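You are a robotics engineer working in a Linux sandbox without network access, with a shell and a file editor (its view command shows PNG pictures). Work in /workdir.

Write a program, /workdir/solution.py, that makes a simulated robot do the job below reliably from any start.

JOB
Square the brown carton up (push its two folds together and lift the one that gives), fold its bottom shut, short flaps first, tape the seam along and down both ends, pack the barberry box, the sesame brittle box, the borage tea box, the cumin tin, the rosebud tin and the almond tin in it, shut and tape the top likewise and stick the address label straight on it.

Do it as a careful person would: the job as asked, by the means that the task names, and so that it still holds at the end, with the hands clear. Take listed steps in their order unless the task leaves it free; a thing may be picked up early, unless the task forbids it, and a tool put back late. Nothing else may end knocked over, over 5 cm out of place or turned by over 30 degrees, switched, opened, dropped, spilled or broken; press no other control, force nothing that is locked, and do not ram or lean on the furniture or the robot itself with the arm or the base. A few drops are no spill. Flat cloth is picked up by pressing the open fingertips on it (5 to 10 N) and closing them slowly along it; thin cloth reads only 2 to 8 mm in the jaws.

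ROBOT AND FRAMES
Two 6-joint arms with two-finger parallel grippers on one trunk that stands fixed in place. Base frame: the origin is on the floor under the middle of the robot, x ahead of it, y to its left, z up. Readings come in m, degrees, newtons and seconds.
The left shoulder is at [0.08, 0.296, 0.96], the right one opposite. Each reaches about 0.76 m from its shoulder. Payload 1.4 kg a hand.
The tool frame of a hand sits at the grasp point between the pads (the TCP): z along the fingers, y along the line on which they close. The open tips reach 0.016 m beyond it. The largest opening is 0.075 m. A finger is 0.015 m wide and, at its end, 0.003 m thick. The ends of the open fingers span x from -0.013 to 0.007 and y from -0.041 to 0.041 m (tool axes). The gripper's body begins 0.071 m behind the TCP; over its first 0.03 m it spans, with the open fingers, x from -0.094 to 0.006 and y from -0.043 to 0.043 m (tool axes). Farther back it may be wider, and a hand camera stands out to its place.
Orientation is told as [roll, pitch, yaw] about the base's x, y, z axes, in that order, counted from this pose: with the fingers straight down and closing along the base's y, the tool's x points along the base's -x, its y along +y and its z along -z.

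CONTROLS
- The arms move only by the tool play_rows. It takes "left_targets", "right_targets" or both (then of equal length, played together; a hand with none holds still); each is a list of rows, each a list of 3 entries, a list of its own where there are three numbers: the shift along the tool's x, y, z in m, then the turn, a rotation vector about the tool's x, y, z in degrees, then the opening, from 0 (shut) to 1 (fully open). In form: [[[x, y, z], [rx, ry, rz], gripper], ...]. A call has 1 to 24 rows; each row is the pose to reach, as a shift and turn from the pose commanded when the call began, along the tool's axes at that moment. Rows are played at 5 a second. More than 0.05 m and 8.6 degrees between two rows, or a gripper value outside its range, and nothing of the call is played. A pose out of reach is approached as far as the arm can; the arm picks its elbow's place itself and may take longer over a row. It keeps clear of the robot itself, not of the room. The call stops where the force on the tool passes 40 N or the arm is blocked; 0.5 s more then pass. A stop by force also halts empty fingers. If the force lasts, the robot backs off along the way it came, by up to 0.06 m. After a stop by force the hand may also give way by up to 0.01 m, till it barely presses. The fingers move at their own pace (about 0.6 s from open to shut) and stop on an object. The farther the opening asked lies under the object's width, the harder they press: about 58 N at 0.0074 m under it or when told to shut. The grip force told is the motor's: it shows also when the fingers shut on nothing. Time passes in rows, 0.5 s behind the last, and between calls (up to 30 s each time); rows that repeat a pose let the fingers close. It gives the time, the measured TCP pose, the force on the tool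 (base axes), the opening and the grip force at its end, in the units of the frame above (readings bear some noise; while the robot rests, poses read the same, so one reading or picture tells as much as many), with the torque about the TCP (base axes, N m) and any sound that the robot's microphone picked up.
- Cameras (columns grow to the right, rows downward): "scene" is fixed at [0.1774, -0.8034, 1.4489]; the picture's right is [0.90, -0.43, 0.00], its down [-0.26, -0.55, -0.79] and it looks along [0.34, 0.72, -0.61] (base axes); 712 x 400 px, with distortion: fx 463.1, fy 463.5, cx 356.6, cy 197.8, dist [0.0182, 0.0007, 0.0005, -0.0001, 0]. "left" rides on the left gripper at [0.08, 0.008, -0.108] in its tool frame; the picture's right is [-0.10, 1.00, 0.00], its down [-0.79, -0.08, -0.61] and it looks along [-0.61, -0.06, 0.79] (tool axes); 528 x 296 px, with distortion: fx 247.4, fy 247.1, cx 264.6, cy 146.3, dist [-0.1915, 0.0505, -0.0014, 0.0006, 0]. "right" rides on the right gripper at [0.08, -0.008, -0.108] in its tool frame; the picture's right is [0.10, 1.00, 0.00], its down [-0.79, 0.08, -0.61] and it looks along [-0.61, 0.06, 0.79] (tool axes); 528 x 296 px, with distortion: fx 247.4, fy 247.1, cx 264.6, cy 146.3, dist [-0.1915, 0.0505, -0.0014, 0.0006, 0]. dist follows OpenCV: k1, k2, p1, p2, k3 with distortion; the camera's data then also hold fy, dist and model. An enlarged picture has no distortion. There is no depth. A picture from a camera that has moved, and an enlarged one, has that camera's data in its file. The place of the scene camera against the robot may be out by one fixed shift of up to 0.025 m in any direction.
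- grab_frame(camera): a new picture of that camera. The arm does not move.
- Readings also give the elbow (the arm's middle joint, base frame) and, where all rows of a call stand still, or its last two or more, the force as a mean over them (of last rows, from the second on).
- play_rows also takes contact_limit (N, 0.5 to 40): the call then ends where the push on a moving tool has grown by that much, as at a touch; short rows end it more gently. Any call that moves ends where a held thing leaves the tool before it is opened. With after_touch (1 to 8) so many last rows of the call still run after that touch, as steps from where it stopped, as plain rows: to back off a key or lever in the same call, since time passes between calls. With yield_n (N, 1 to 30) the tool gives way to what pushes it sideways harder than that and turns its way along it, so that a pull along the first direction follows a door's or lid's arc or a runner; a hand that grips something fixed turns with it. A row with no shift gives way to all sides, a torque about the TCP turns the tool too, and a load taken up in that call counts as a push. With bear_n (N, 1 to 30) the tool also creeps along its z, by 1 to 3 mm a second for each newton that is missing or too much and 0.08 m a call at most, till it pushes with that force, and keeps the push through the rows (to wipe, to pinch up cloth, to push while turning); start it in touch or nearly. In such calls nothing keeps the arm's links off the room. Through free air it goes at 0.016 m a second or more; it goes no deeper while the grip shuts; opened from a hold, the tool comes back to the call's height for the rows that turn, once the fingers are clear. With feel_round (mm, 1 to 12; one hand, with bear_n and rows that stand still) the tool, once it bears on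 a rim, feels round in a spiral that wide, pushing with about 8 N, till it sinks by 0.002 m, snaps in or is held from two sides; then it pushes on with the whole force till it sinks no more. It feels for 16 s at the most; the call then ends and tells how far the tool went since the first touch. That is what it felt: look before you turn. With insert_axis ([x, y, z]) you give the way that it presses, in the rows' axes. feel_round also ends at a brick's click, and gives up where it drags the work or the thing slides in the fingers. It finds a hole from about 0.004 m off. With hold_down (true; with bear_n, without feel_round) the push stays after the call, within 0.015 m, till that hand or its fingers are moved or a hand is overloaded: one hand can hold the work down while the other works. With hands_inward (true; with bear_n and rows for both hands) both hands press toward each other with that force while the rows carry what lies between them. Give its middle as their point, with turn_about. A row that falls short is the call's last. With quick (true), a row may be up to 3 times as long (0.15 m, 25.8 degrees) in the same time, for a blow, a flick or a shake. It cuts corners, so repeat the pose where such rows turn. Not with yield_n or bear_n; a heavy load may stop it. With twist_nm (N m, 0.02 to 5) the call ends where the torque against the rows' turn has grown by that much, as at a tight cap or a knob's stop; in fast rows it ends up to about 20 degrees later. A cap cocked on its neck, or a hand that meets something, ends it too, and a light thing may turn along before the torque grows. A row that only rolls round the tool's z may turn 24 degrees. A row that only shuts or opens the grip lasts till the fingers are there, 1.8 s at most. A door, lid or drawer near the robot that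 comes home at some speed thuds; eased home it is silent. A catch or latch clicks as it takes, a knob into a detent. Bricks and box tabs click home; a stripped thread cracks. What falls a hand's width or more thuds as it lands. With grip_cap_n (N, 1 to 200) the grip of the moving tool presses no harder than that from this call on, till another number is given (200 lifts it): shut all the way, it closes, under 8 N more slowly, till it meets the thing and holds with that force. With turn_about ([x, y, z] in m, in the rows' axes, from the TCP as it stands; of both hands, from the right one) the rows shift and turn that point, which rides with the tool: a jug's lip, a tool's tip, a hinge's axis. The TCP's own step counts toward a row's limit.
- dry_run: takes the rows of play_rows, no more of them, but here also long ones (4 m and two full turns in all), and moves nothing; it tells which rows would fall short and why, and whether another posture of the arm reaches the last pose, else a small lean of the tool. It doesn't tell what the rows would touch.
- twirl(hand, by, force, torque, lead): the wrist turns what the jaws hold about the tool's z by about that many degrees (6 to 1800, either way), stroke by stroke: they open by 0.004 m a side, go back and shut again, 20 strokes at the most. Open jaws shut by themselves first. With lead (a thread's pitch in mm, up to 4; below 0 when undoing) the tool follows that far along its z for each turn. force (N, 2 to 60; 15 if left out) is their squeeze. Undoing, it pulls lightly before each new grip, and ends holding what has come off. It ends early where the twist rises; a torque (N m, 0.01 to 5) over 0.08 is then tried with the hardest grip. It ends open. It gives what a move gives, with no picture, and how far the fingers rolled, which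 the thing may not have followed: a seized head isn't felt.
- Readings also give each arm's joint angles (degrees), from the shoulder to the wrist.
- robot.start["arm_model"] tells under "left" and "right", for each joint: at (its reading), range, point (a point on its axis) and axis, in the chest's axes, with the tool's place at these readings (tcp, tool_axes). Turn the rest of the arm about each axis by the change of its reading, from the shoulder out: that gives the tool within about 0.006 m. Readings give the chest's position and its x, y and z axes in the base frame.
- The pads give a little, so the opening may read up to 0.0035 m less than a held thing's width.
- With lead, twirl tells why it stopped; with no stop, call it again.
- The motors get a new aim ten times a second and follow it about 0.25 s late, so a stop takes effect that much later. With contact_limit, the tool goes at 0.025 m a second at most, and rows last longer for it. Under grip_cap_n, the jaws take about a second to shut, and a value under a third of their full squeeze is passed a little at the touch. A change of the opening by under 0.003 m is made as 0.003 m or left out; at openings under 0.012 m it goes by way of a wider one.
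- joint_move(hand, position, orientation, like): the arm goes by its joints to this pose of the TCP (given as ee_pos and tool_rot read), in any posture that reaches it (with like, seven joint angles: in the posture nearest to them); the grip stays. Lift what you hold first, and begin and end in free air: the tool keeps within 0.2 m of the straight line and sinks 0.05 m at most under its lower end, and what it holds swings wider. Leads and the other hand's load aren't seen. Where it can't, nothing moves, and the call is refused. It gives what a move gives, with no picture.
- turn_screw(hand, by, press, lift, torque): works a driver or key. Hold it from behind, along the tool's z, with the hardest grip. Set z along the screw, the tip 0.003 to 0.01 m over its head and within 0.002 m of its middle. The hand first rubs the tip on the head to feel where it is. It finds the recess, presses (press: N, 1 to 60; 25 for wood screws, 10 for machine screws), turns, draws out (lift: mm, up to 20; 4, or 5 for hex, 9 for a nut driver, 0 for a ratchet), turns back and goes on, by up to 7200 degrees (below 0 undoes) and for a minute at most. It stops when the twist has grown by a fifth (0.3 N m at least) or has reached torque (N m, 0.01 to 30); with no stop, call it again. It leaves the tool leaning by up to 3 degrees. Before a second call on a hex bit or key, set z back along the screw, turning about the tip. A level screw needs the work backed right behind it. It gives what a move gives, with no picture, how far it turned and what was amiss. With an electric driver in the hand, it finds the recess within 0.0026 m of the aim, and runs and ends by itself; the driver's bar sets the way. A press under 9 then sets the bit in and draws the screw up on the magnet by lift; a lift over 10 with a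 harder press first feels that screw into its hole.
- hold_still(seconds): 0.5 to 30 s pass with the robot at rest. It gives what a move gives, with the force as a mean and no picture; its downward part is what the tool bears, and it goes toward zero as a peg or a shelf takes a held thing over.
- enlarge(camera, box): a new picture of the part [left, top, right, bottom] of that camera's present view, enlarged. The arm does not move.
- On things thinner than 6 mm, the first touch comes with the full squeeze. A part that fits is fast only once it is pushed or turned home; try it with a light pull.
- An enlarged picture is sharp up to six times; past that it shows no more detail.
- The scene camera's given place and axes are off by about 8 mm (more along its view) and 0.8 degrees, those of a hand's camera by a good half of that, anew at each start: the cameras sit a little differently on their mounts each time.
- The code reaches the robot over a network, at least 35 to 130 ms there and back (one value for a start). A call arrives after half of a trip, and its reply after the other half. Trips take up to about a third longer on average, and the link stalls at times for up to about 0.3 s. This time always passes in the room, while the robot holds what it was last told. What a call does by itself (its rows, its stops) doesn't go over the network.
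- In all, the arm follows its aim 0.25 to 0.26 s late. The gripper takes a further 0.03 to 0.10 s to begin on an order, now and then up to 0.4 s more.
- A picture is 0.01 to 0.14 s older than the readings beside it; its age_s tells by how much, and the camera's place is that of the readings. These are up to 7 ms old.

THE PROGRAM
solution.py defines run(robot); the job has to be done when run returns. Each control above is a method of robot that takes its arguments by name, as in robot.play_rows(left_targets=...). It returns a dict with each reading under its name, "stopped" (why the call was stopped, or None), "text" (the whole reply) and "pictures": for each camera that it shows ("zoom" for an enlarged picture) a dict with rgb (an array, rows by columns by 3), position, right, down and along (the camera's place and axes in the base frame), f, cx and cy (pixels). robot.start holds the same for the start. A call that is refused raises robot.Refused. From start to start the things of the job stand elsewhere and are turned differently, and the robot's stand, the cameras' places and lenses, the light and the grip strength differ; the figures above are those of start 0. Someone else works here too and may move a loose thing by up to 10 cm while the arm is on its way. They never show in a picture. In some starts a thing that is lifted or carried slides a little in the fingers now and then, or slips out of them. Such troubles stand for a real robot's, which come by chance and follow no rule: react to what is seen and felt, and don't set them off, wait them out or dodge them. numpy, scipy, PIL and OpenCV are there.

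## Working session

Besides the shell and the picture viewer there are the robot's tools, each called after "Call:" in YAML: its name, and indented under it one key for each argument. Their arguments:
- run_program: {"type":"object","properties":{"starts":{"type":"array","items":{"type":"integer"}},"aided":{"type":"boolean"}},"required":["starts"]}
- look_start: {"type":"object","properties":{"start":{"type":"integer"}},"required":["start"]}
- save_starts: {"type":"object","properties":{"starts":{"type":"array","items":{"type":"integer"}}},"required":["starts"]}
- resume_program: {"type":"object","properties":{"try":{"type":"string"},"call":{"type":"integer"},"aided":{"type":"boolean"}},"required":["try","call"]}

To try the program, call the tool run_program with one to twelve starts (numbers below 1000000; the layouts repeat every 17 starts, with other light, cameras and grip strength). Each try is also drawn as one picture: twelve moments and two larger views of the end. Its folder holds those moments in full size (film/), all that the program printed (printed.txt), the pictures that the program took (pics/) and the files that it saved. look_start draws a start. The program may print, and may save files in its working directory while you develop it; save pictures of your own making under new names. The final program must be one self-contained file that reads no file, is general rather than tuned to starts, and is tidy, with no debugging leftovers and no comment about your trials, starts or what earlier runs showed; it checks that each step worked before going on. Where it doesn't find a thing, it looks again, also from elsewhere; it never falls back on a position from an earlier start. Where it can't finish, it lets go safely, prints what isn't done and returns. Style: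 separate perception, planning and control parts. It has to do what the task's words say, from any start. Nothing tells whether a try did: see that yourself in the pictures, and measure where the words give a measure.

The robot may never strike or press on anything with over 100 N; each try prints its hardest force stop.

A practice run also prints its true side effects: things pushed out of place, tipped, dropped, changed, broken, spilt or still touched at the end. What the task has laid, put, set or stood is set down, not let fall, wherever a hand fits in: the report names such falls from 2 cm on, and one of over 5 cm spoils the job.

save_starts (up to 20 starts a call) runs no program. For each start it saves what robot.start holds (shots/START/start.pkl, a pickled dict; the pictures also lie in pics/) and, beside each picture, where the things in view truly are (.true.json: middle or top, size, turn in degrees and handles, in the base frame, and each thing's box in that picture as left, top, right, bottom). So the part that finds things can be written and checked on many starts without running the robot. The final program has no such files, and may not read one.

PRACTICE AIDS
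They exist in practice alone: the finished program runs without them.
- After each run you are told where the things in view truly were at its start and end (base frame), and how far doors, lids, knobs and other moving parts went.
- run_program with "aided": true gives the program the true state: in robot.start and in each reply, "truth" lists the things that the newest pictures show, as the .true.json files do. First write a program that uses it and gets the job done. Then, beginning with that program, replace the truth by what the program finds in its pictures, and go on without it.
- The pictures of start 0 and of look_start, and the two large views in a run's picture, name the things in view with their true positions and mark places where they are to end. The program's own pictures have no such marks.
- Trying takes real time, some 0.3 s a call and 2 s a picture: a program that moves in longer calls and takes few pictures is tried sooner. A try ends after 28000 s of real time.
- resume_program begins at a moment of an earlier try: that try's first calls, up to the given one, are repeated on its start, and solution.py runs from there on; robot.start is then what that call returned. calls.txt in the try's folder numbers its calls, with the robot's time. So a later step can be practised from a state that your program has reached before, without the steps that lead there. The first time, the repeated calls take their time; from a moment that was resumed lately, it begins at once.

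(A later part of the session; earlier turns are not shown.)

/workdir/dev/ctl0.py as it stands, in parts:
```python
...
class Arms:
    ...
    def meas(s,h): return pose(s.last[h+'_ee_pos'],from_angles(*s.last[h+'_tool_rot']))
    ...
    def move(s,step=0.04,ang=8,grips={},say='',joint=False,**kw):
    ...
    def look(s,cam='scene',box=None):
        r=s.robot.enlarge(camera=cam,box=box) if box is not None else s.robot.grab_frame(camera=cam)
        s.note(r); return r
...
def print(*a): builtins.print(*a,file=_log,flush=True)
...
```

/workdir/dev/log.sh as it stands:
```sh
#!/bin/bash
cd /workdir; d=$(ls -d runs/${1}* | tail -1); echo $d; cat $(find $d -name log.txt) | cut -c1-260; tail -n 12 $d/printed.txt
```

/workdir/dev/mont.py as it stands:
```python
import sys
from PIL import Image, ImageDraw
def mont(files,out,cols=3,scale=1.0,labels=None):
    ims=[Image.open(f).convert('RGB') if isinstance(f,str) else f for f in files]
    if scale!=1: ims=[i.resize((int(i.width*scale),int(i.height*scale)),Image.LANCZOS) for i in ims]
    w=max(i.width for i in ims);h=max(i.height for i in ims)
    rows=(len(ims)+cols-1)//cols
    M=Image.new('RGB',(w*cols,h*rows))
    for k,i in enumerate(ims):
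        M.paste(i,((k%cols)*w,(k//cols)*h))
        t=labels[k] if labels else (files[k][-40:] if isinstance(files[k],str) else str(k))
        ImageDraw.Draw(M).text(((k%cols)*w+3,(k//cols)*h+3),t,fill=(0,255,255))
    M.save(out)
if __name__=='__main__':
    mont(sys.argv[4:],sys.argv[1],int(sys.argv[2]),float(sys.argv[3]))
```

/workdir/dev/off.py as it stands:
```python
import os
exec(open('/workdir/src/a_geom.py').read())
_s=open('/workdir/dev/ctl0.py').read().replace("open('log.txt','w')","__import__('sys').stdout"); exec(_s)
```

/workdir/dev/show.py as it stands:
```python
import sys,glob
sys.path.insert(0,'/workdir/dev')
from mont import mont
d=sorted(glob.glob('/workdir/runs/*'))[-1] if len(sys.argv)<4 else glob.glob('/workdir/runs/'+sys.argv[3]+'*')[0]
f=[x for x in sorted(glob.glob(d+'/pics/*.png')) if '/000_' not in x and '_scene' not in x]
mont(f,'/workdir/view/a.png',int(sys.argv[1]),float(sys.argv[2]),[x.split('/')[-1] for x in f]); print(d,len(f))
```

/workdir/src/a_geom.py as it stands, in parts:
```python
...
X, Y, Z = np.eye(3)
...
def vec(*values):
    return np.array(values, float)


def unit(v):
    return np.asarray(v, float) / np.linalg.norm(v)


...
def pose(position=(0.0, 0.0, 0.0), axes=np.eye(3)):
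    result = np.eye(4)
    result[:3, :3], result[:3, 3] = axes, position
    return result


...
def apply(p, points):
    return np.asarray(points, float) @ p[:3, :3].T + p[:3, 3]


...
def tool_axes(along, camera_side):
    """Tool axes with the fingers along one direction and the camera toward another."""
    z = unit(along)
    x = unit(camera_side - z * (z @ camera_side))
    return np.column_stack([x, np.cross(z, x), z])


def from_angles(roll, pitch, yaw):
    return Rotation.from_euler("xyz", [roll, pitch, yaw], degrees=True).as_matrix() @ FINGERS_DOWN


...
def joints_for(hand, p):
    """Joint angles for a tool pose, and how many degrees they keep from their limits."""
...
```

```bash
cd /workdir; dev/log.sh; python3 dev/show.py 3 0.8
```

```text
runs/023_start13
[131.0] start ([0.324, -0.026, 0.866], -80.0, 90) bb=-7 fb=-2 ft=1 lb=26 lt=-1 rb=36 rw=82 l[0.3806 0.0634 0.9674] F[0.1 0.9 3.1] r[ 0.3832 -0.1739  1.0268] F[ 0.1 -0.2  0.5]
[132.1]  r [ 0.3712 -0.1211  1.0084] err[-1.  -9.7  9.5] 3.2d F[-4.3 -2.2 -2.4] w0.0  right hand out of reach, approached as far as the arm can: row 2 (row 2: the arm would meet the other arm; short by 0.011 m and 2.0 degrees)
[133.1]  r [ 0.3721 -0.1202  1.0073] err[ -0.2 -17.3  27.3] 2.6d F[1.1 0.2 1.9] w0.0  right hand out of reach, approached as far as the arm can: row 2 (row 2: the arm would meet the other arm; short by 0.01 m and 1.0 degrees)
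[133.1] (36, 1) ([0.324, -0.026, 0.866], -80.0, 90) bb=-7 fb=-2 ft=1 lb=26 lt=-1 rb=36 rw=82 r[ 0.3721 -0.1202  1.0073] F[1.1 0.2 1.9]
[133.9]  r [ 0.3721 -0.1202  1.0072] err[  4.8 -31.6  39.9] 2.3d F[-0.1 -0.7  0.4] w0.0  right hand out of reach, approached as far as the arm can: row 1 (row 1: the arm would meet the other arm; short by 0.007 m and 0.0 degrees)
[133.9] (50, 3) ([0.324, -0.026, 0.866], -80.0, 90) bb=-7 fb=-2 ft=1 lb=26 lt=-1 rb=36 rw=82 r[ 0.3721 -0.1202  1.0072] F[-0.1 -0.7  0.4]
[134.8]  r [ 0.3721 -0.1201  1.0072] err[ 15.6 -38.2  61.6] 3.4d F[-0.3 -0.3  0.3] w0.0  right hand out of reach, approached as far as the arm can: row 1 (row 1: the arm would meet the other arm; short by 0.007 m and 0.0 degrees)
[134.8] (70, 4) ([0.324, -0.026, 0.866], -80.0, 90) bb=-7 fb=-2 ft=1 lb=26 lt=-1 rb=36 rw=82 r[ 0.3721 -0.1201  1.0072] F[-0.3 -0.3  0.3]
[135.6]  r [ 0.3721 -0.1201  1.0071] err[ 22.2 -34.7  86.3] 5.4d F[ 0.3 -0.9  0.3] w0.0  right hand out of reach, approached as far as the arm can: row 1 (row 1: the arm would meet the other arm; short by 0.008 m and 0.0 degrees)
[135.6] (90, 5) ([0.324, -0.026, 0.866], -80.0, 90) bb=-7 fb=-2 ft=1 lb=26 lt=-1 rb=36 rw=82 r[ 0.3721 -0.1201  1.0071] F[ 0.3 -0.9  0.3]
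[138.8]  r [ 0.3625 -0.1058  0.9476] err[13.6 -1.1 44.6] 5.1d F[ 3.4 -1.8 10.6] w0.0  right hand out of reach, approached as far as the arm can: row 12 (row 12: the arm would meet the other arm; short by 0.008 m and 0.0 degrees)
[138.8] (110, 5) ([0.324, -0.026, 0.866], -80.0, 90) bb=-12 fb=-2 ft=1 lb=26 lt=-1 rb=66 rt=1 rw=82 r[ 0.3625 -0.1058  0.9476] F[ 3.4 -1.8 10.6]
[139.6]  r [ 0.3625 -0.1057  0.9476] err[14.4 12.4 59.3] 6.0d F[ 2.7 -1.1 10.3] w0.0  right hand out of reach, approached as far as the arm can: row 1 (row 1: the arm would meet the other arm; short by 0.008 m and 1.0 degrees)
[139.6] (130, 5) ([0.324, -0.026, 0.866], -80.0, 90) bb=-12 fb=-2 ft=1 lb=26 lt=-1 rb=66 rt=1 rw=82 r[ 0.3625 -0.1057  0.9476] F[ 2.7 -1.1 10.3]
[140.6]  r [ 0.3622 -0.1054  0.9459] err[14.  28.4 67.2] 7.0d F[ 1.1 -2.2 13.1] w0.0  right hand out of reach, approached as far as the arm can: row 2 (row 2: the arm would meet the other arm; short by 0.005 m and 0.0 degrees)
[140.6] (150, 5) ([0.323, -0.026, 0.866], -80.0, 90) bb=-13 fb=-2 ft=1 lb=26 lt=-1 rb=67 rt=1 rw=82 r[ 0.3622 -0.1054  0.9459] F[ 1.1 -2.2 13.1]
[141.6]  r [ 0.3622 -0.1054  0.9459] err[-11.1  36.3 -84.6] 2.9d F[ 0.6 -2.  12.6] w0.0  right hand out of reach, approached as far as the arm can: row 1 (row 1: the arm would meet the other arm; short by 0.01 m and 1.0 degrees)
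[141.6] up ([0.323, -0.026, 0.866], -80.0, 90) bb=-13 fb=-2 ft=1 lb=26 lt=-1 rb=67 rt=1 rw=82
/workdir/runs/023_start13 3
```

View /workdir/view/a.png

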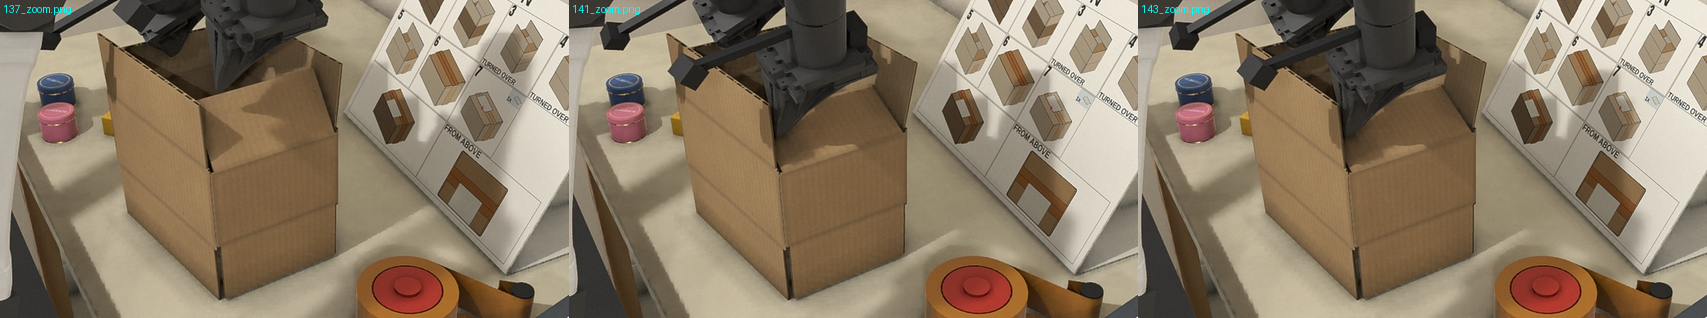

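```bash
cd /workdir
cat > dev/e4.py <<'E'
def run(robot):
    A=Arms(robot)
    L=pose((0.42,0.2,1.02),tool_axes(unit(vec(0.25,-0.75,-0.3)),vec(-1,0,0)))
    A.move(left=L,joint=True); p=A.look('left')['pictures']['left']; print(p['position'],p['along'])
    out=[]
    for g in (1.0,0.0):
        for yaw in (0,-45,-90):
            A.move(right=pose((0.42,-0.2,0.88),from_angles(0,0,yaw)),joint=True,grips={'right':g})
            r=A.look('left',[100,0,430,296]); z=r['pictures']['zoom']; out.append((A.meas('right'),z))
    pickle.dump(out,open('hand.pkl','wb'))
E
python3 - <<'E'
exec(open('/workdir/dev/off.py').read())
for al,cs in ((vec(0.0,-0.85,-0.5),vec(-1,0,0)),(vec(-0.0,-0.7,-0.7),vec(0,1,-1)),(vec(0.2,-0.7,-0.7),vec(0,1,-1)),(vec(-0.3,-0.8,-0.3),vec(-1,0,0))):
  L=pose((0.42,0.12,0.95),tool_axes(unit(al),cs)); print(joints_for('left',L),apply(L,(0.08,0.008,-0.108)),L[:3,:3]@vec(-0.61,-0.06,0.79))
E
```

```text
(array([ -5.1486,  30.7211,  91.3672,  49.2377, -59.1437, -10.0769]), np.float64(28.8562797591986)) [0.34   0.2171 0.9979] [ 0.61   -0.7113 -0.3488]
(array([-14.5308,  18.6859,  94.063 ,  53.1663, -43.1954,  69.8695]), np.float64(34.83368541673322)) [0.428  0.2529 0.9698] [-0.06   -0.9899 -0.1273]
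(array([-16.3029,   8.6203, 108.8384,  33.5136, -37.5638,  58.8907]), np.float64(50.43618719332426)) [0.4065 0.2525 0.9694] [ 0.0976 -0.9873 -0.1246]
(array([ -5.8093,  61.2847,  48.5926, 106.063 , -65.8459,  31.3857]), np.float64(-18.06295357080876)) [0.3803 0.243  0.9876] [ 0.3138 -0.9082 -0.2765]
```

```bash
cd /workdir; ls; ls dev src runs
```

```text
__pycache__
dev
pics
runs
shots
solution.py
src
start0
view
dev:
base0.py
bp.py
ctl0.py
e1.py
e2.py
e3.py
e4.py
fitb.py
fitb2.py
fitk.py
log.sh
mk.sh
mont.py
off.py
s1.py
s2.py
show.py
top.py

runs:
002_start13
003_start12
004_start13
005_start13
006_start13
007_start13
008_start13
009_start13
010_start13
011_start13
012_start13
013_start13
014_start13
015_start13
016_start13
017_start13
018_start13
019_start13
020_start13
021_start13
022_start13
023_start13

src:
a_geom.py
```

```bash
cd /workdir; cat src/a_geom.py; cat dev/ctl0.py; cat dev/mk.sh dev/off.py dev/log.sh dev/show.py dev/e4.py
```

```text
import math

import cv2
import numpy as np
from scipy import ndimage, optimize
from scipy.spatial.transform import Rotation

# ======================================================================================
# Geometry
# ======================================================================================

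X, Y, Z = np.eye(3)
FINGERS_DOWN = np.diag([-1.0, 1.0, -1.0])
HANDS = ("left", "right")


def vec(*values):
    return np.array(values, float)


def unit(v):
    return np.asarray(v, float) / np.linalg.norm(v)


def sind(degrees):
    return math.sin(math.radians(degrees))


def cosd(degrees):
    return math.cos(math.radians(degrees))


def wrap(degrees, period=360.0):
    return (degrees + period / 2) % period - period / 2


def heading(v):
    return math.degrees(math.atan2(v[1], v[0]))


def level(degrees):
    return vec(cosd(degrees), sind(degrees), 0.0)


def turn(axis, degrees):
    return Rotation.from_rotvec(unit(axis) * math.radians(degrees)).as_matrix()


def turn_vector(matrix):
    """The rotation vector of a matrix, in degrees."""
    return Rotation.from_matrix(matrix[:3, :3]).as_rotvec(degrees=True)


def pose(position=(0.0, 0.0, 0.0), axes=np.eye(3)):
    result = np.eye(4)
    result[:3, :3], result[:3, 3] = axes, position
    return result


def inverse(p):
    return pose(-p[:3, :3].T @ p[:3, 3], p[:3, :3].T)


def apply(p, points):
    return np.asarray(points, float) @ p[:3, :3].T + p[:3, 3]


def shifted(p, shift):
    return pose(p[:3, 3] + shift, p[:3, :3])


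def turned_about(p, point, axis, degrees):
    r = turn(axis, degrees)
    return pose(point + r @ (p[:3, 3] - point), r @ p[:3, :3])


def blend(a, b, share):
    step = Rotation.from_rotvec(turn_vector(a[:3, :3].T @ b[:3, :3]) * share, degrees=True)
    return pose(a[:3, 3] + (b[:3, 3] - a[:3, 3]) * share, a[:3, :3] @ step.as_matrix())


def gap(a, b):
    """Distance and angle between two poses."""
    return np.linalg.norm(a[:3, 3] - b[:3, 3]), np.linalg.norm(turn_vector(a[:3, :3].T @ b[:3, :3]))


def tool_axes(along, camera_side):
    """Tool axes with the fingers along one direction and the camera toward another."""
    z = unit(along)
    x = unit(camera_side - z * (z @ camera_side))
    return np.column_stack([x, np.cross(z, x), z])


def from_angles(roll, pitch, yaw):
    return Rotation.from_euler("xyz", [roll, pitch, yaw], degrees=True).as_matrix() @ FINGERS_DOWN


# ======================================================================================
# The arms' kinematics: base yaw, shoulder, elbow, wrist pitch, wrist yaw, roll
# ======================================================================================

ARM_BASE = {"left": vec(0.06, 0.3, 0.96), "right": vec(0.06, -0.3, 0.96)}
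SHOULDER_OUT, UPPER_ARM, FOREARM, FOREARM_BEND, WRIST_LINK = 0.02, 0.264, 0.2524, 13.77, 0.074
WRIST_TO_TCP = vec(0.044, 0.0, 0.1666)
JOINT_LOW = vec(-140, -88, 2, -88, -88, -118)
JOINT_HIGH = vec(140, 118, 175, 88, 88, 118)


def joints_for(hand, p):
    """Joint angles for a tool pose, and how many degrees they keep from their limits."""
    wrist = p[:3, 3] - p[:3, :3] @ WRIST_TO_TCP - ARM_BASE[hand]
    yaw = heading(wrist)
    out, side = level(yaw), level(yaw + 90)
    z = p[:3, 2]
    swing = math.degrees(math.asin(max(-1.0, min(1.0, z @ side))))
    pitch = math.degrees(math.atan2(z @ out, z[2]))
    pitch += 360 * (pitch < -60)
    r = wrist @ out - SHOULDER_OUT - WRIST_LINK * sind(pitch)
    h = wrist[2] - WRIST_LINK * cosd(pitch)
    cosine = (r * r + h * h - UPPER_ARM ** 2 - FOREARM ** 2) / (2 * UPPER_ARM * FOREARM)
    bend = math.degrees(math.acos(max(-1.0, min(1.0, cosine))))
    shoulder = math.degrees(math.atan2(r, h) - math.atan2(FOREARM * sind(bend), UPPER_ARM + FOREARM * cosd(bend)))
    elbow = bend + FOREARM_BEND
    x0 = -sind(pitch) * Z + cosd(pitch) * out
    roll = math.degrees(math.atan2(np.cross(z, x0) @ p[:3, 0], x0 @ p[:3, 0]))
    q = vec(yaw, shoulder, elbow, pitch - shoulder - elbow, swing, roll)
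    stretch = (UPPER_ARM + FOREARM - math.hypot(r, h)) * 1000
    return q, min(np.min(q - JOINT_LOW), np.min(JOINT_HIGH - q), stretch)


def arm_frames(hand, q):
    """Shoulder, elbow, wrist pitch and wrist points, and the tool pose, for joint angles."""
    out, side = level(q[0]), level(q[0] + 90)

    def link(angle):
        return sind(angle) * out + cosd(angle) * Z

    pitch = q[1] + q[2] + q[3]
    shoulder = ARM_BASE[hand] + SHOULDER_OUT * out
    elbow = shoulder + UPPER_ARM * link(q[1])
    knuckle = elbow + FOREARM * link(q[1] + q[2] - FOREARM_BEND)
    wrist = knuckle + WRIST_LINK * link(pitch)
    z = cosd(q[4]) * link(pitch) + sind(q[4]) * side
    x0 = link(pitch + 90)
    x = cosd(q[5]) * x0 + sind(q[5]) * np.cross(z, x0)
    axes = np.column_stack([x, np.cross(z, x), z])
    return np.array([shoulder, elbow, knuckle, wrist]), pose(wrist + axes @ WRIST_TO_TCP, axes)


def reach_margin(hand, poses):
    return min(joints_for(hand, p)[1] for p in poses)


JOINT_STIFFNESS = vec(78, 78, 78, 11, 11, 10)


def jacobian(hand, q):
    here = arm_frames(hand, q)[1]
    columns = []
    for step in np.eye(6) * 0.01:
        there = arm_frames(hand, q + step)[1]
        columns.append(np.r_[np.degrees(there[:3, 3] - here[:3, 3]), turn_vector(there[:3, :3] @ here[:3, :3].T)])
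    return np.column_stack(columns) / 0.01


def loaded(hand, p, force, point=None):
    """The command under which the soft arm, held at the pose p, exerts a force at a point."""
    q = joints_for(hand, p)[0]
    lever = 0.016 * p[:3, 2] if point is None else point - p[:3, 3]
    torques = jacobian(hand, q).T @ np.r_[force, np.cross(lever, force)]
    return arm_frames(hand, q + np.degrees(torques / JOINT_STIFFNESS))[1]

# ---- exploration control
import time, pickle
np.set_printoptions(precision=4,suppress=True,linewidth=160)
REC=[]
class Arms:
    verbose=False
    def __init__(s,robot):
        s.robot=robot; s.last=robot.start
        if 'left_ee_pos' not in s.last: s.last=robot.hold_still(seconds=0.5)
        s.cmd={h:s.meas(h) for h in HANDS}
        s.grip={h:(0.0 if s.last[h+'_grip_force']>5 else min(1.0,s.last[h+'_grip_width']/0.075)) for h in HANDS}
        s.truth={}; s.note(s.last)
    def note(s,r):
        for t in r.get('truth',[]): s.truth[t['name']]=t
    def meas(s,h): return pose(s.last[h+'_ee_pos'],from_angles(*s.last[h+'_tool_rot']))
    def force(s,h): return np.array(s.last[h+'_ft_force'])
    def play(s,paths,grips={},say='',**kw):
        n=max(len(p) for p in paths.values())
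        for k in range(0,n,24):
            args={}; ends={}
            for h,p in paths.items():
                p=(list(p)+[p[-1]]*(n-len(p)))[k:k+24]; inv=inverse(s.cmd[h]); s.grip[h]=grips.get(h,s.grip[h])
                args[h+'_targets']=[[[float(x) for x in (inv@t)[:3,3]],[float(x) for x in turn_vector(inv@t)],float(s.grip[h])] for t in p]; ends[h]=p[-1]
            r=s.robot.play_rows(**args,**kw); s.last=r; s.note(r)
            extra=[l for l in r['text'].split('\n') if not l.startswith(('left_','right_','chest','clock','left joints','right joints'))]
            bad=r['stopped'] or any('short' in l for l in extra)
            for h in paths: s.cmd[h]=s.meas(h) if bad else ends[h]
            if bad or s.verbose: print(f"[{r['clock']}] {say}",*[f"{h[0]} {np.array(r[h+'_ee_pos'])} err{np.round((s.meas(h)[:3,3]-ends[h][:3,3])*1000,1)} {gap(s.meas(h),ends[h])[1]:.1f}d F{s.force(h)} w{r[h+'_grip_width']}" for h in paths],(r['stopped'] or '')[:70],*[l[:150] for l in extra if l!=r['stopped']])
            REC.append((r['clock'],{h:s.cmd[h].copy() for h in HANDS},{k:v for k,v in r.items() if k not in('text','pictures')},bool(bad))); pickle.dump(REC,open('moves.pkl','wb'))
            if bad: break
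        return r
    def line(s,a,way,step=0.04,ang=8):
        out=[]
        for b in way:
            d,t=gap(a,b); n=int(max(1,math.ceil(d/step-1e-6),math.ceil(t/ang-1e-6)))
            out+=[blend(a,b,k/n) for k in range(1,n+1)]; a=b
        return out
    def jline(s,h,a,b):
        qa,qb=joints_for(h,a)[0],joints_for(h,b)[0]
        pts=[arm_frames(h,qa+(qb-qa)*k/200)[1] for k in range(1,200)]+[b]; out=[]; prev=a
        for i,p in enumerate(pts):
            if i==len(pts)-1 or gap(prev,pts[i+1])[0]>0.04 or gap(prev,pts[i+1])[1]>7.5: out.append(p); prev=p
        return out
    def move(s,step=0.04,ang=8,grips={},say='',joint=False,**kw):
        paths={}
        for h in HANDS:
            if h in kw:
                w=kw.pop(h); w=[w] if isinstance(w,np.ndarray) else w
                m=reach_margin(h,w)
                if m<1: print('  !! margin',h,m,[joints_for(h,t)[0].round() for t in w if joints_for(h,t)[1]<1][:1])
                if joint:
                    paths[h]=[]; a=s.cmd[h]
                    for b in w: paths[h]+=s.jline(h,a,b); a=b
                else: paths[h]=s.line(s.cmd[h],w,step,ang)
        return s.play(paths,grips,say,**kw)
    def fix(s,h,T):
        e=T[:3,3]-s.meas(h)[:3,3]
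        return s.move(**{h:shifted(s.cmd[h],e)},say='fix')
    def setgrip(s,h,g,**kw): return s.play({h:[s.cmd[h]]},{h:g},'grip',**kw)
    def look(s,cam='scene',box=None):
        r=s.robot.enlarge(camera=cam,box=box) if box is not None else s.robot.grab_frame(camera=cam)
        s.note(r); return r
    def zoom(s,pt,half=0.2,cam='scene'):
        p=s.scene if hasattr(s,'scene') else s.look('scene')['pictures']['scene']; s.scene=p
        d=np.array(pt)-p['position']; z=d@p['along']; u=p['cx']+p['f']*(d@p['right'])/z; v=p['cy']+p['f']*(d@p['down'])/z; w=p['f']*half/z
        return s.look('scene',[int(max(0,u-w*1.5)),int(max(0,v-w*.84)),int(min(711,u+w*1.5)),int(min(399,v+w*.84))])
    def state(s,say='',hands=()):
        T=s.truth; c=T.get('brown carton')
        nm=lambda n:''.join(w[0] for w in n[13:].replace(' flap','').split())
        print(f"[{s.last['clock']}]",say,c and (c['centre'],c['yaw'],c['tilt']),' '.join(f"{nm(n)}={t['now']:.0f}" for n,t in sorted(T.items()) if 'now' in t and abs(t['now'])>0.6 and nm(n) not in('bw','lw')),*[f"{h[0]}{s.meas(h)[:3,3]} F{s.force(h)}" for h in hands])
def tip(p,R,back=0.016): return pose(np.array(p)-R[:,2]*back,R)

import builtins
_log=open('log.txt','w')
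def print(*a): builtins.print(*a,file=_log,flush=True)
def zoomat(A,cam,pt,w):
    p=A.look(cam)['pictures'][cam]
    d=np.array(pt)-p['position']; z=d@p['along']; x=d@p['right']/z; y=d@p['down']/z; s=1+p['dist'][0]*(x*x+y*y)+p['dist'][1]*(x*x+y*y)**2
    u=p['cx']+p['f']*x*s; v=p['cy']+p['f']*y*s
    H,W=p['rgb'].shape[:2]; u=min(max(u,w),W-w-1); v=min(max(v,w*.56),H-w*.56-1)
    return A.look(cam,[int(u-w),int(v-w*.56),int(u+w),int(v+w*.56)])
def cframe(A):
    T=A.truth; g=lambda n:T.get('brown carton '+n)
    u=unit(np.array((g('front bottom flap') or {}).get('axis',[0,0,0]))-np.array((g('back bottom flap') or {}).get('axis',[0,0,0]))*0+1e-9)
    v=-unit(np.array((g('right wall') or g('left wall') or g('back wall'))['axis']))
    u=unit(u-v*(u@v))
    return pose(T['brown carton']['centre'],np.column_stack([u,v,np.cross(v,u)*1.0]))
def clamp(hand,c,u,lam,p,cam=-1,out=0.0):
    s=1 if hand=='left' else -1
    v=np.cross(u,Z); n=-Z*cosd(p)+v*sind(p)
    z=-s*u*sind(lam)+n*cosd(lam)
    return pose(c+s*u*(0.11+out)-z*0.016,tool_axes(z,-s*u*cam))
SG={'left':1,'right':-1}
def lean(hand,u,lam,p=0):
    v=np.cross(u,Z); n=-Z*cosd(p)+v*sind(p)
    return tool_axes(-SG[hand]*u*sind(lam)+n*cosd(lam),-v*cosd(p)-Z*sind(p))
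def flapgrip(hand,u,e,beta):
    v=np.cross(u,Z); s=-SG[hand]
    return tool_axes((v*cosd(e)-Z*sind(e))*cosd(beta)+s*u*sind(beta),-s*u)
def side(hand,u,lam,cam=1): return clamp(hand,vec(0,0,0),u,lam,0,cam)[:3,:3]
def centre(A):
    T=A.truth; return (np.array(T['brown carton']['centre'])+T['brown carton back wall']['centre'])/2
def twist(h,hinge,u,a,beta,r=0.055):
    s=SG[h]*u; v=np.cross(u,Z); d=Z*cosd(a)-s*sind(a)
    return pose(hinge+d*r,tool_axes(-d*cosd(beta)+v*sind(beta),-v))
#!/bin/bash
# usage: mk.sh exp.py  -> solution.py for exploration
cd /workdir; cat src/a_geom.py dev/ctl0.py "$@" > solution.py; python3 -m py_compile solution.py
import os
exec(open('/workdir/src/a_geom.py').read())
_s=open('/workdir/dev/ctl0.py').read().replace("open('log.txt','w')","__import__('sys').stdout"); exec(_s)
#!/bin/bash
cd /workdir; d=$(ls -d runs/${1}* | tail -1); echo $d; cat $(find $d -name log.txt) | cut -c1-260; tail -n 12 $d/printed.txt
import sys,glob
sys.path.insert(0,'/workdir/dev')
from mont import mont
d=sorted(glob.glob('/workdir/runs/*'))[-1] if len(sys.argv)<4 else glob.glob('/workdir/runs/'+sys.argv[3]+'*')[0]
f=[x for x in sorted(glob.glob(d+'/pics/*.png')) if '/000_' not in x and '_scene' not in x]
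mont(f,'/workdir/view/a.png',int(sys.argv[1]),float(sys.argv[2]),[x.split('/')[-1] for x in f]); print(d,len(f))
def run(robot):
    A=Arms(robot)
    L=pose((0.42,0.2,1.02),tool_axes(unit(vec(0.25,-0.75,-0.3)),vec(-1,0,0)))
    A.move(left=L,joint=True); p=A.look('left')['pictures']['left']; print(p['position'],p['along'])
    out=[]
    for g in (1.0,0.0):
        for yaw in (0,-45,-90):
            A.move(right=pose((0.42,-0.2,0.88),from_angles(0,0,yaw)),joint=True,grips={'right':g})
            r=A.look('left',[100,0,430,296]); z=r['pictures']['zoom']; out.append((A.meas('right'),z))
    pickle.dump(out,open('hand.pkl','wb'))
```

View /workdir/start0/pics/000_scene.png

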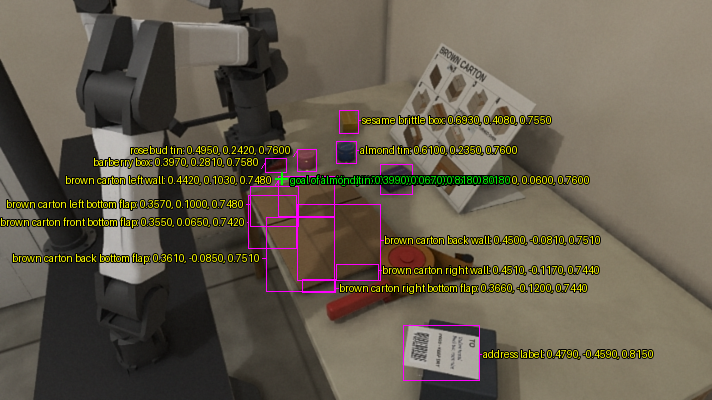

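```bash
cd /workdir; cat dev/e1.py; echo ------; cat dev/e2.py; echo ------; cat dev/e3.py; cat dev/mont.py; cat shots/13/pics/*scene*.true.json | python3 -c "
import json,sys
d=json.load(sys.stdin)
for t in (d if isinstance(d,list) else d.get('things',d)): print(t)
" | cut -c1-330
```

```text
def run(robot):
    A=Arms(robot); c=A.truth['brown carton']; C=np.array(c['centre']); C[2]=0.74
    v=level(c['yaw']+90); u=level(c['yaw']+180)
    P=lambda a,b,z: C+u*a+v*b+Z*z
    RL=tool_axes(-Z*cosd(30)-u*sind(30),-v); RR=tool_axes(-Z*cosd(25)+u*sind(25),-v)
    A.move(left=tip(P(0.125,0,0.15),RL),right=tip(P(-0.28,0,0.15),RR),grips={'left':0,'right':0},joint=True)
    A.move(left=tip(P(0.125,0,0.02),RL),right=tip(P(-0.28,0,0.02),RR))
    for z in (0.01,0.0,-0.01,-0.02):
        A.move(left=tip(P(0.125,0,z),RL),right=tip(P(-0.28,0,z),RR),step=0.005,say=str(z))
    zl=A.meas('left')[2,3]-tip(C,RL)[2,3]; zr=A.meas('right')[2,3]-tip(C,RR)[2,3]; print('touch',zl,zr)
    A.move(left=tip(P(0.125,0,zl+0.003),RL),right=tip(P(-0.28,0,zr+0.003),RR),step=0.005)
    A.look('left'); A.look('right')
    A.move(left=tip(P(0.11,0,zl+0.003),RL),right=tip(P(-0.255,0,zr+0.003),RR),step=0.005)
    A.zoom(P(-0.07,0,0.03)); A.state()
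    for a0,a1 in((0,15),(15,45),(45,70)):
        A.move(right=[tip(P(-0.11-0.14*cosd(a),0,zr+0.003+0.14*sind(a)),RR) for a in np.arange(a0+3,a1+1,3)])
        A.zoom(P(-0.07,0,0.06)); A.state()
------
def run(robot):
    A=Arms(robot); C=vec(0.397,0.088,0.74); v=X; u=Y
    P=lambda a,b,z: C+u*a+v*b+Z*z
    RR=tool_axes(-Z*cosd(30)+u*sind(30),-v)
    ML=A.meas('left'); M0=A.meas('right'); a0=42
    arc=lambda a: P(-0.11-0.15*cosd(a),0,0.15*sind(a))
    for aa in((48,54,60),(66,72,78),(84,90),(95,100),(103,106)):
        W=[]
        for a in aa:
            M=shifted(M0,arc(a)-arc(a0)); d=unit(P(0.11,0,0)-arc(a)); W.append(loaded('right',M,d*4))
        A.move(left=loaded('left',ML,-u*3-Z),right=W,step=0.008)
        A.state(a,HANDS)
    A.zoom(P(0,0,0.08))
    A.move(left=ML,right=shifted(M,-u*0.03+Z*0.03),step=0.008); A.state('released')
    A.move(left=shifted(ML,Z*0.2+u*0.05),right=shifted(M,-u*0.12+Z*0.03)); A.state('released')
    A.zoom(P(0,0,0.08))
    A.last=robot.hold_still(seconds=10); A.note(A.last); A.state('10s')
    for n,t in A.truth.items():
        if 'now' in t: print(n,t['centre'],t['pivot'],t.get('handles'))
------
def run(robot):
    A=Arms(robot); A.look('scene'); A.state('start',HANDS); A.grip['right']=0.0; A.grip['left']=0.0
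    T=A.truth; g=np.array(T['brown carton right wall']['centre']); g[2]=0.915; u=level(92); v=np.cross(u,Z)
    h='right'; R=lean(h,u,15); s=-u
    def P(a,F,r=0.06,dv=0):
        n=s*cosd(a)+Z*sind(a)
        return loaded(h,tip(g-v*(0.046+dv)-s*r*sind(a)+Z*r*cosd(a)+n*0.003,R),-n*F)
    A.move(right=shifted(P(30,0),Z*0.015))
    for a,F,dv in((36,1,0),(50,3,0.005),(70,4,0.015),(90,5,0.02),(110,5,0.02),(130,5,0.02),(150,5,0.02)):
        A.move(right=P(a,F,0.06 if a<100 else 0.05,dv),step=0.008); A.state((a,F),HANDS[1:])
        if a in(90,150): A.zoom(g,0.2)
    A.move(right=[P(100,0,0.05,0.02),P(70,0,0.06,0.02),P(0,0,0.1)],step=0.01); A.state('up')
    A.zoom(g,0.2)
import sys
from PIL import Image, ImageDraw
def mont(files,out,cols=3,scale=1.0,labels=None):
    ims=[Image.open(f).convert('RGB') if isinstance(f,str) else f for f in files]
    if scale!=1: ims=[i.resize((int(i.width*scale),int(i.height*scale)),Image.LANCZOS) for i in ims]
    w=max(i.width for i in ims);h=max(i.height for i in ims)
    rows=(len(ims)+cols-1)//cols
    M=Image.new('RGB',(w*cols,h*rows))
    for k,i in enumerate(ims):
        M.paste(i,((k%cols)*w,(k//cols)*h))
        t=labels[k] if labels else (files[k][-40:] if isinstance(files[k],str) else str(k))
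        ImageDraw.Draw(M).text(((k%cols)*w+3,(k//cols)*h+3),t,fill=(0,255,255))
    M.save(out)
if __name__=='__main__':
    mont(sys.argv[4:],sys.argv[1],int(sys.argv[2]),float(sys.argv[3]))
{'name': 'brown carton', 'centre': [0.398, 0.084, 0.742], 'size': [0.22, 0.101, 0.004], 'yaw': -90.0, 'tilt': 0, 'foot_top_z': [0.74, 0.743]}
{'name': 'barberry box', 'centre': [0.627, 0.404, 0.758], 'size': [0.084, 0.05, 0.036], 'yaw': -34.0, 'tilt': 0, 'foot_top_z': [0.74, 0.776], 'box': [278, 138, 311, 158]}
{'name': 'brown carton inside', 'top': [0.353, 0.084, 0.818], 'size': [0.208, 0.138], 'yaw': -90.0}
{'name': 'sesame brittle box', 'centre': [0.387, 0.292, 0.755], 'size': [0.09, 0.048, 0.03], 'yaw': 38.0, 'tilt': 0, 'foot_top_z': [0.74, 0.77], 'box': [209, 174, 243, 203]}
{'name': 'borage tea box', 'centre': [0.587, 0.266, 0.76], 'size': [0.072, 0.046, 0.04], 'yaw': -62.0, 'tilt': 0, 'foot_top_z': [0.74, 0.78], 'box': [286, 157, 320, 185]}
{'name': 'cumin tin', 'centre': [0.424, 0.397, 0.759], 'size': [0.05, 0.05, 0.038], 'yaw': -56.0, 'tilt': 0, 'foot_top_z': [0.74, 0.778]}
{'name': 'rosebud tin', 'centre': [0.282, 0.316, 0.76], 'size': [0.052, 0.052, 0.04], 'yaw': 137.0, 'tilt': 0, 'foot_top_z': [0.74, 0.78], 'box': [166, 180, 192, 205]}
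{'name': 'almond tin', 'centre': [0.305, 0.409, 0.76], 'size': [0.054, 0.054, 0.04], 'yaw': -60.0, 'tilt': 0, 'foot_top_z': [0.74, 0.78], 'box': [165, 162, 191, 183]}
{'name': 'address label', 'centre': [0.558, -0.449, 0.815], 'size': [0.076, 0.114, 0.0], 'yaw': -81.0, 'tilt': 0, 'foot_top_z': [0.814, 0.816], 'box': [449, 308, 538, 375]}
{'name': 'brown carton back bottom flap', 'centre': [0.308, -0.065, 0.751], 'handles': [[0.278, -0.101, 0.751]], 'moves': 'turns', 'axis': [-0.01, -1.0, 0.0], 'pivot': [0.346, -0.065, 0.751], 'now': 0.0, 'shut_open': [90.0, 0.0], 'box': [210, 246, 289, 326]}
{'name': 'brown carton right bottom flap', 'centre': [0.311, -0.1, 0.744], 'handles': [[0.282, -0.076, 0.744]], 'moves': 'turns', 'axis': [0.01, 1.0, -0.03], 'pivot': [0.35, -0.101, 0.744], 'now': -0.0, 'shut_open': [90.0, 0.0], 'box': [249, 310, 290, 327]}
{'name': 'brown carton front bottom flap', 'centre': [0.309, 0.085, 0.742], 'handles': [[0.279, 0.121, 0.742]], 'moves': 'turns', 'axis': [0.01, 1.0, 0.0], 'pivot': [0.347, 0.084, 0.742], 'now': 0.0, 'shut_open': [90.0, 0.0], 'box': [190, 224, 244, 280]}
{'name': 'brown carton left bottom flap', 'centre': [0.313, 0.12, 0.748], 'handles': [[0.283, 0.096, 0.749]], 'moves': 'turns', 'axis': [-0.01, -1.0, 0.03], 'pivot': [0.351, 0.12, 0.748], 'now': 0.0, 'shut_open': [90.0, 0.0], 'box': [192, 213, 247, 256]}
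{'name': 'brown carton back wall', 'centre': [0.397, -0.066, 0.751], 'moves': 'turns', 'axis': [-1.0, 0.01, 0.0], 'pivot': [0.396, -0.176, 0.749], 'now': 178.0, 'shut_open': [90.0, 0.0], 'box': [245, 231, 340, 311]}
{'name': 'brown carton right wall', 'centre': [0.396, -0.101, 0.744], 'moves': 'turns', 'axis': [-1.0, 0.01, 0.0], 'pivot': [0.397, -0.026, 0.743], 'now': 2.0, 'shut_open': [90.0, 0.0], 'box': [291, 293, 339, 312]}
{'name': 'brown carton left wall', 'centre': [0.398, 0.119, 0.748], 'moves': 'turns', 'axis': [-1.0, 0.01, 0.0], 'pivot': [0.397, 0.044, 0.749], 'now': 2.0, 'shut_open': [90.0, 0.0], 'box': [225, 202, 289, 245]}
```

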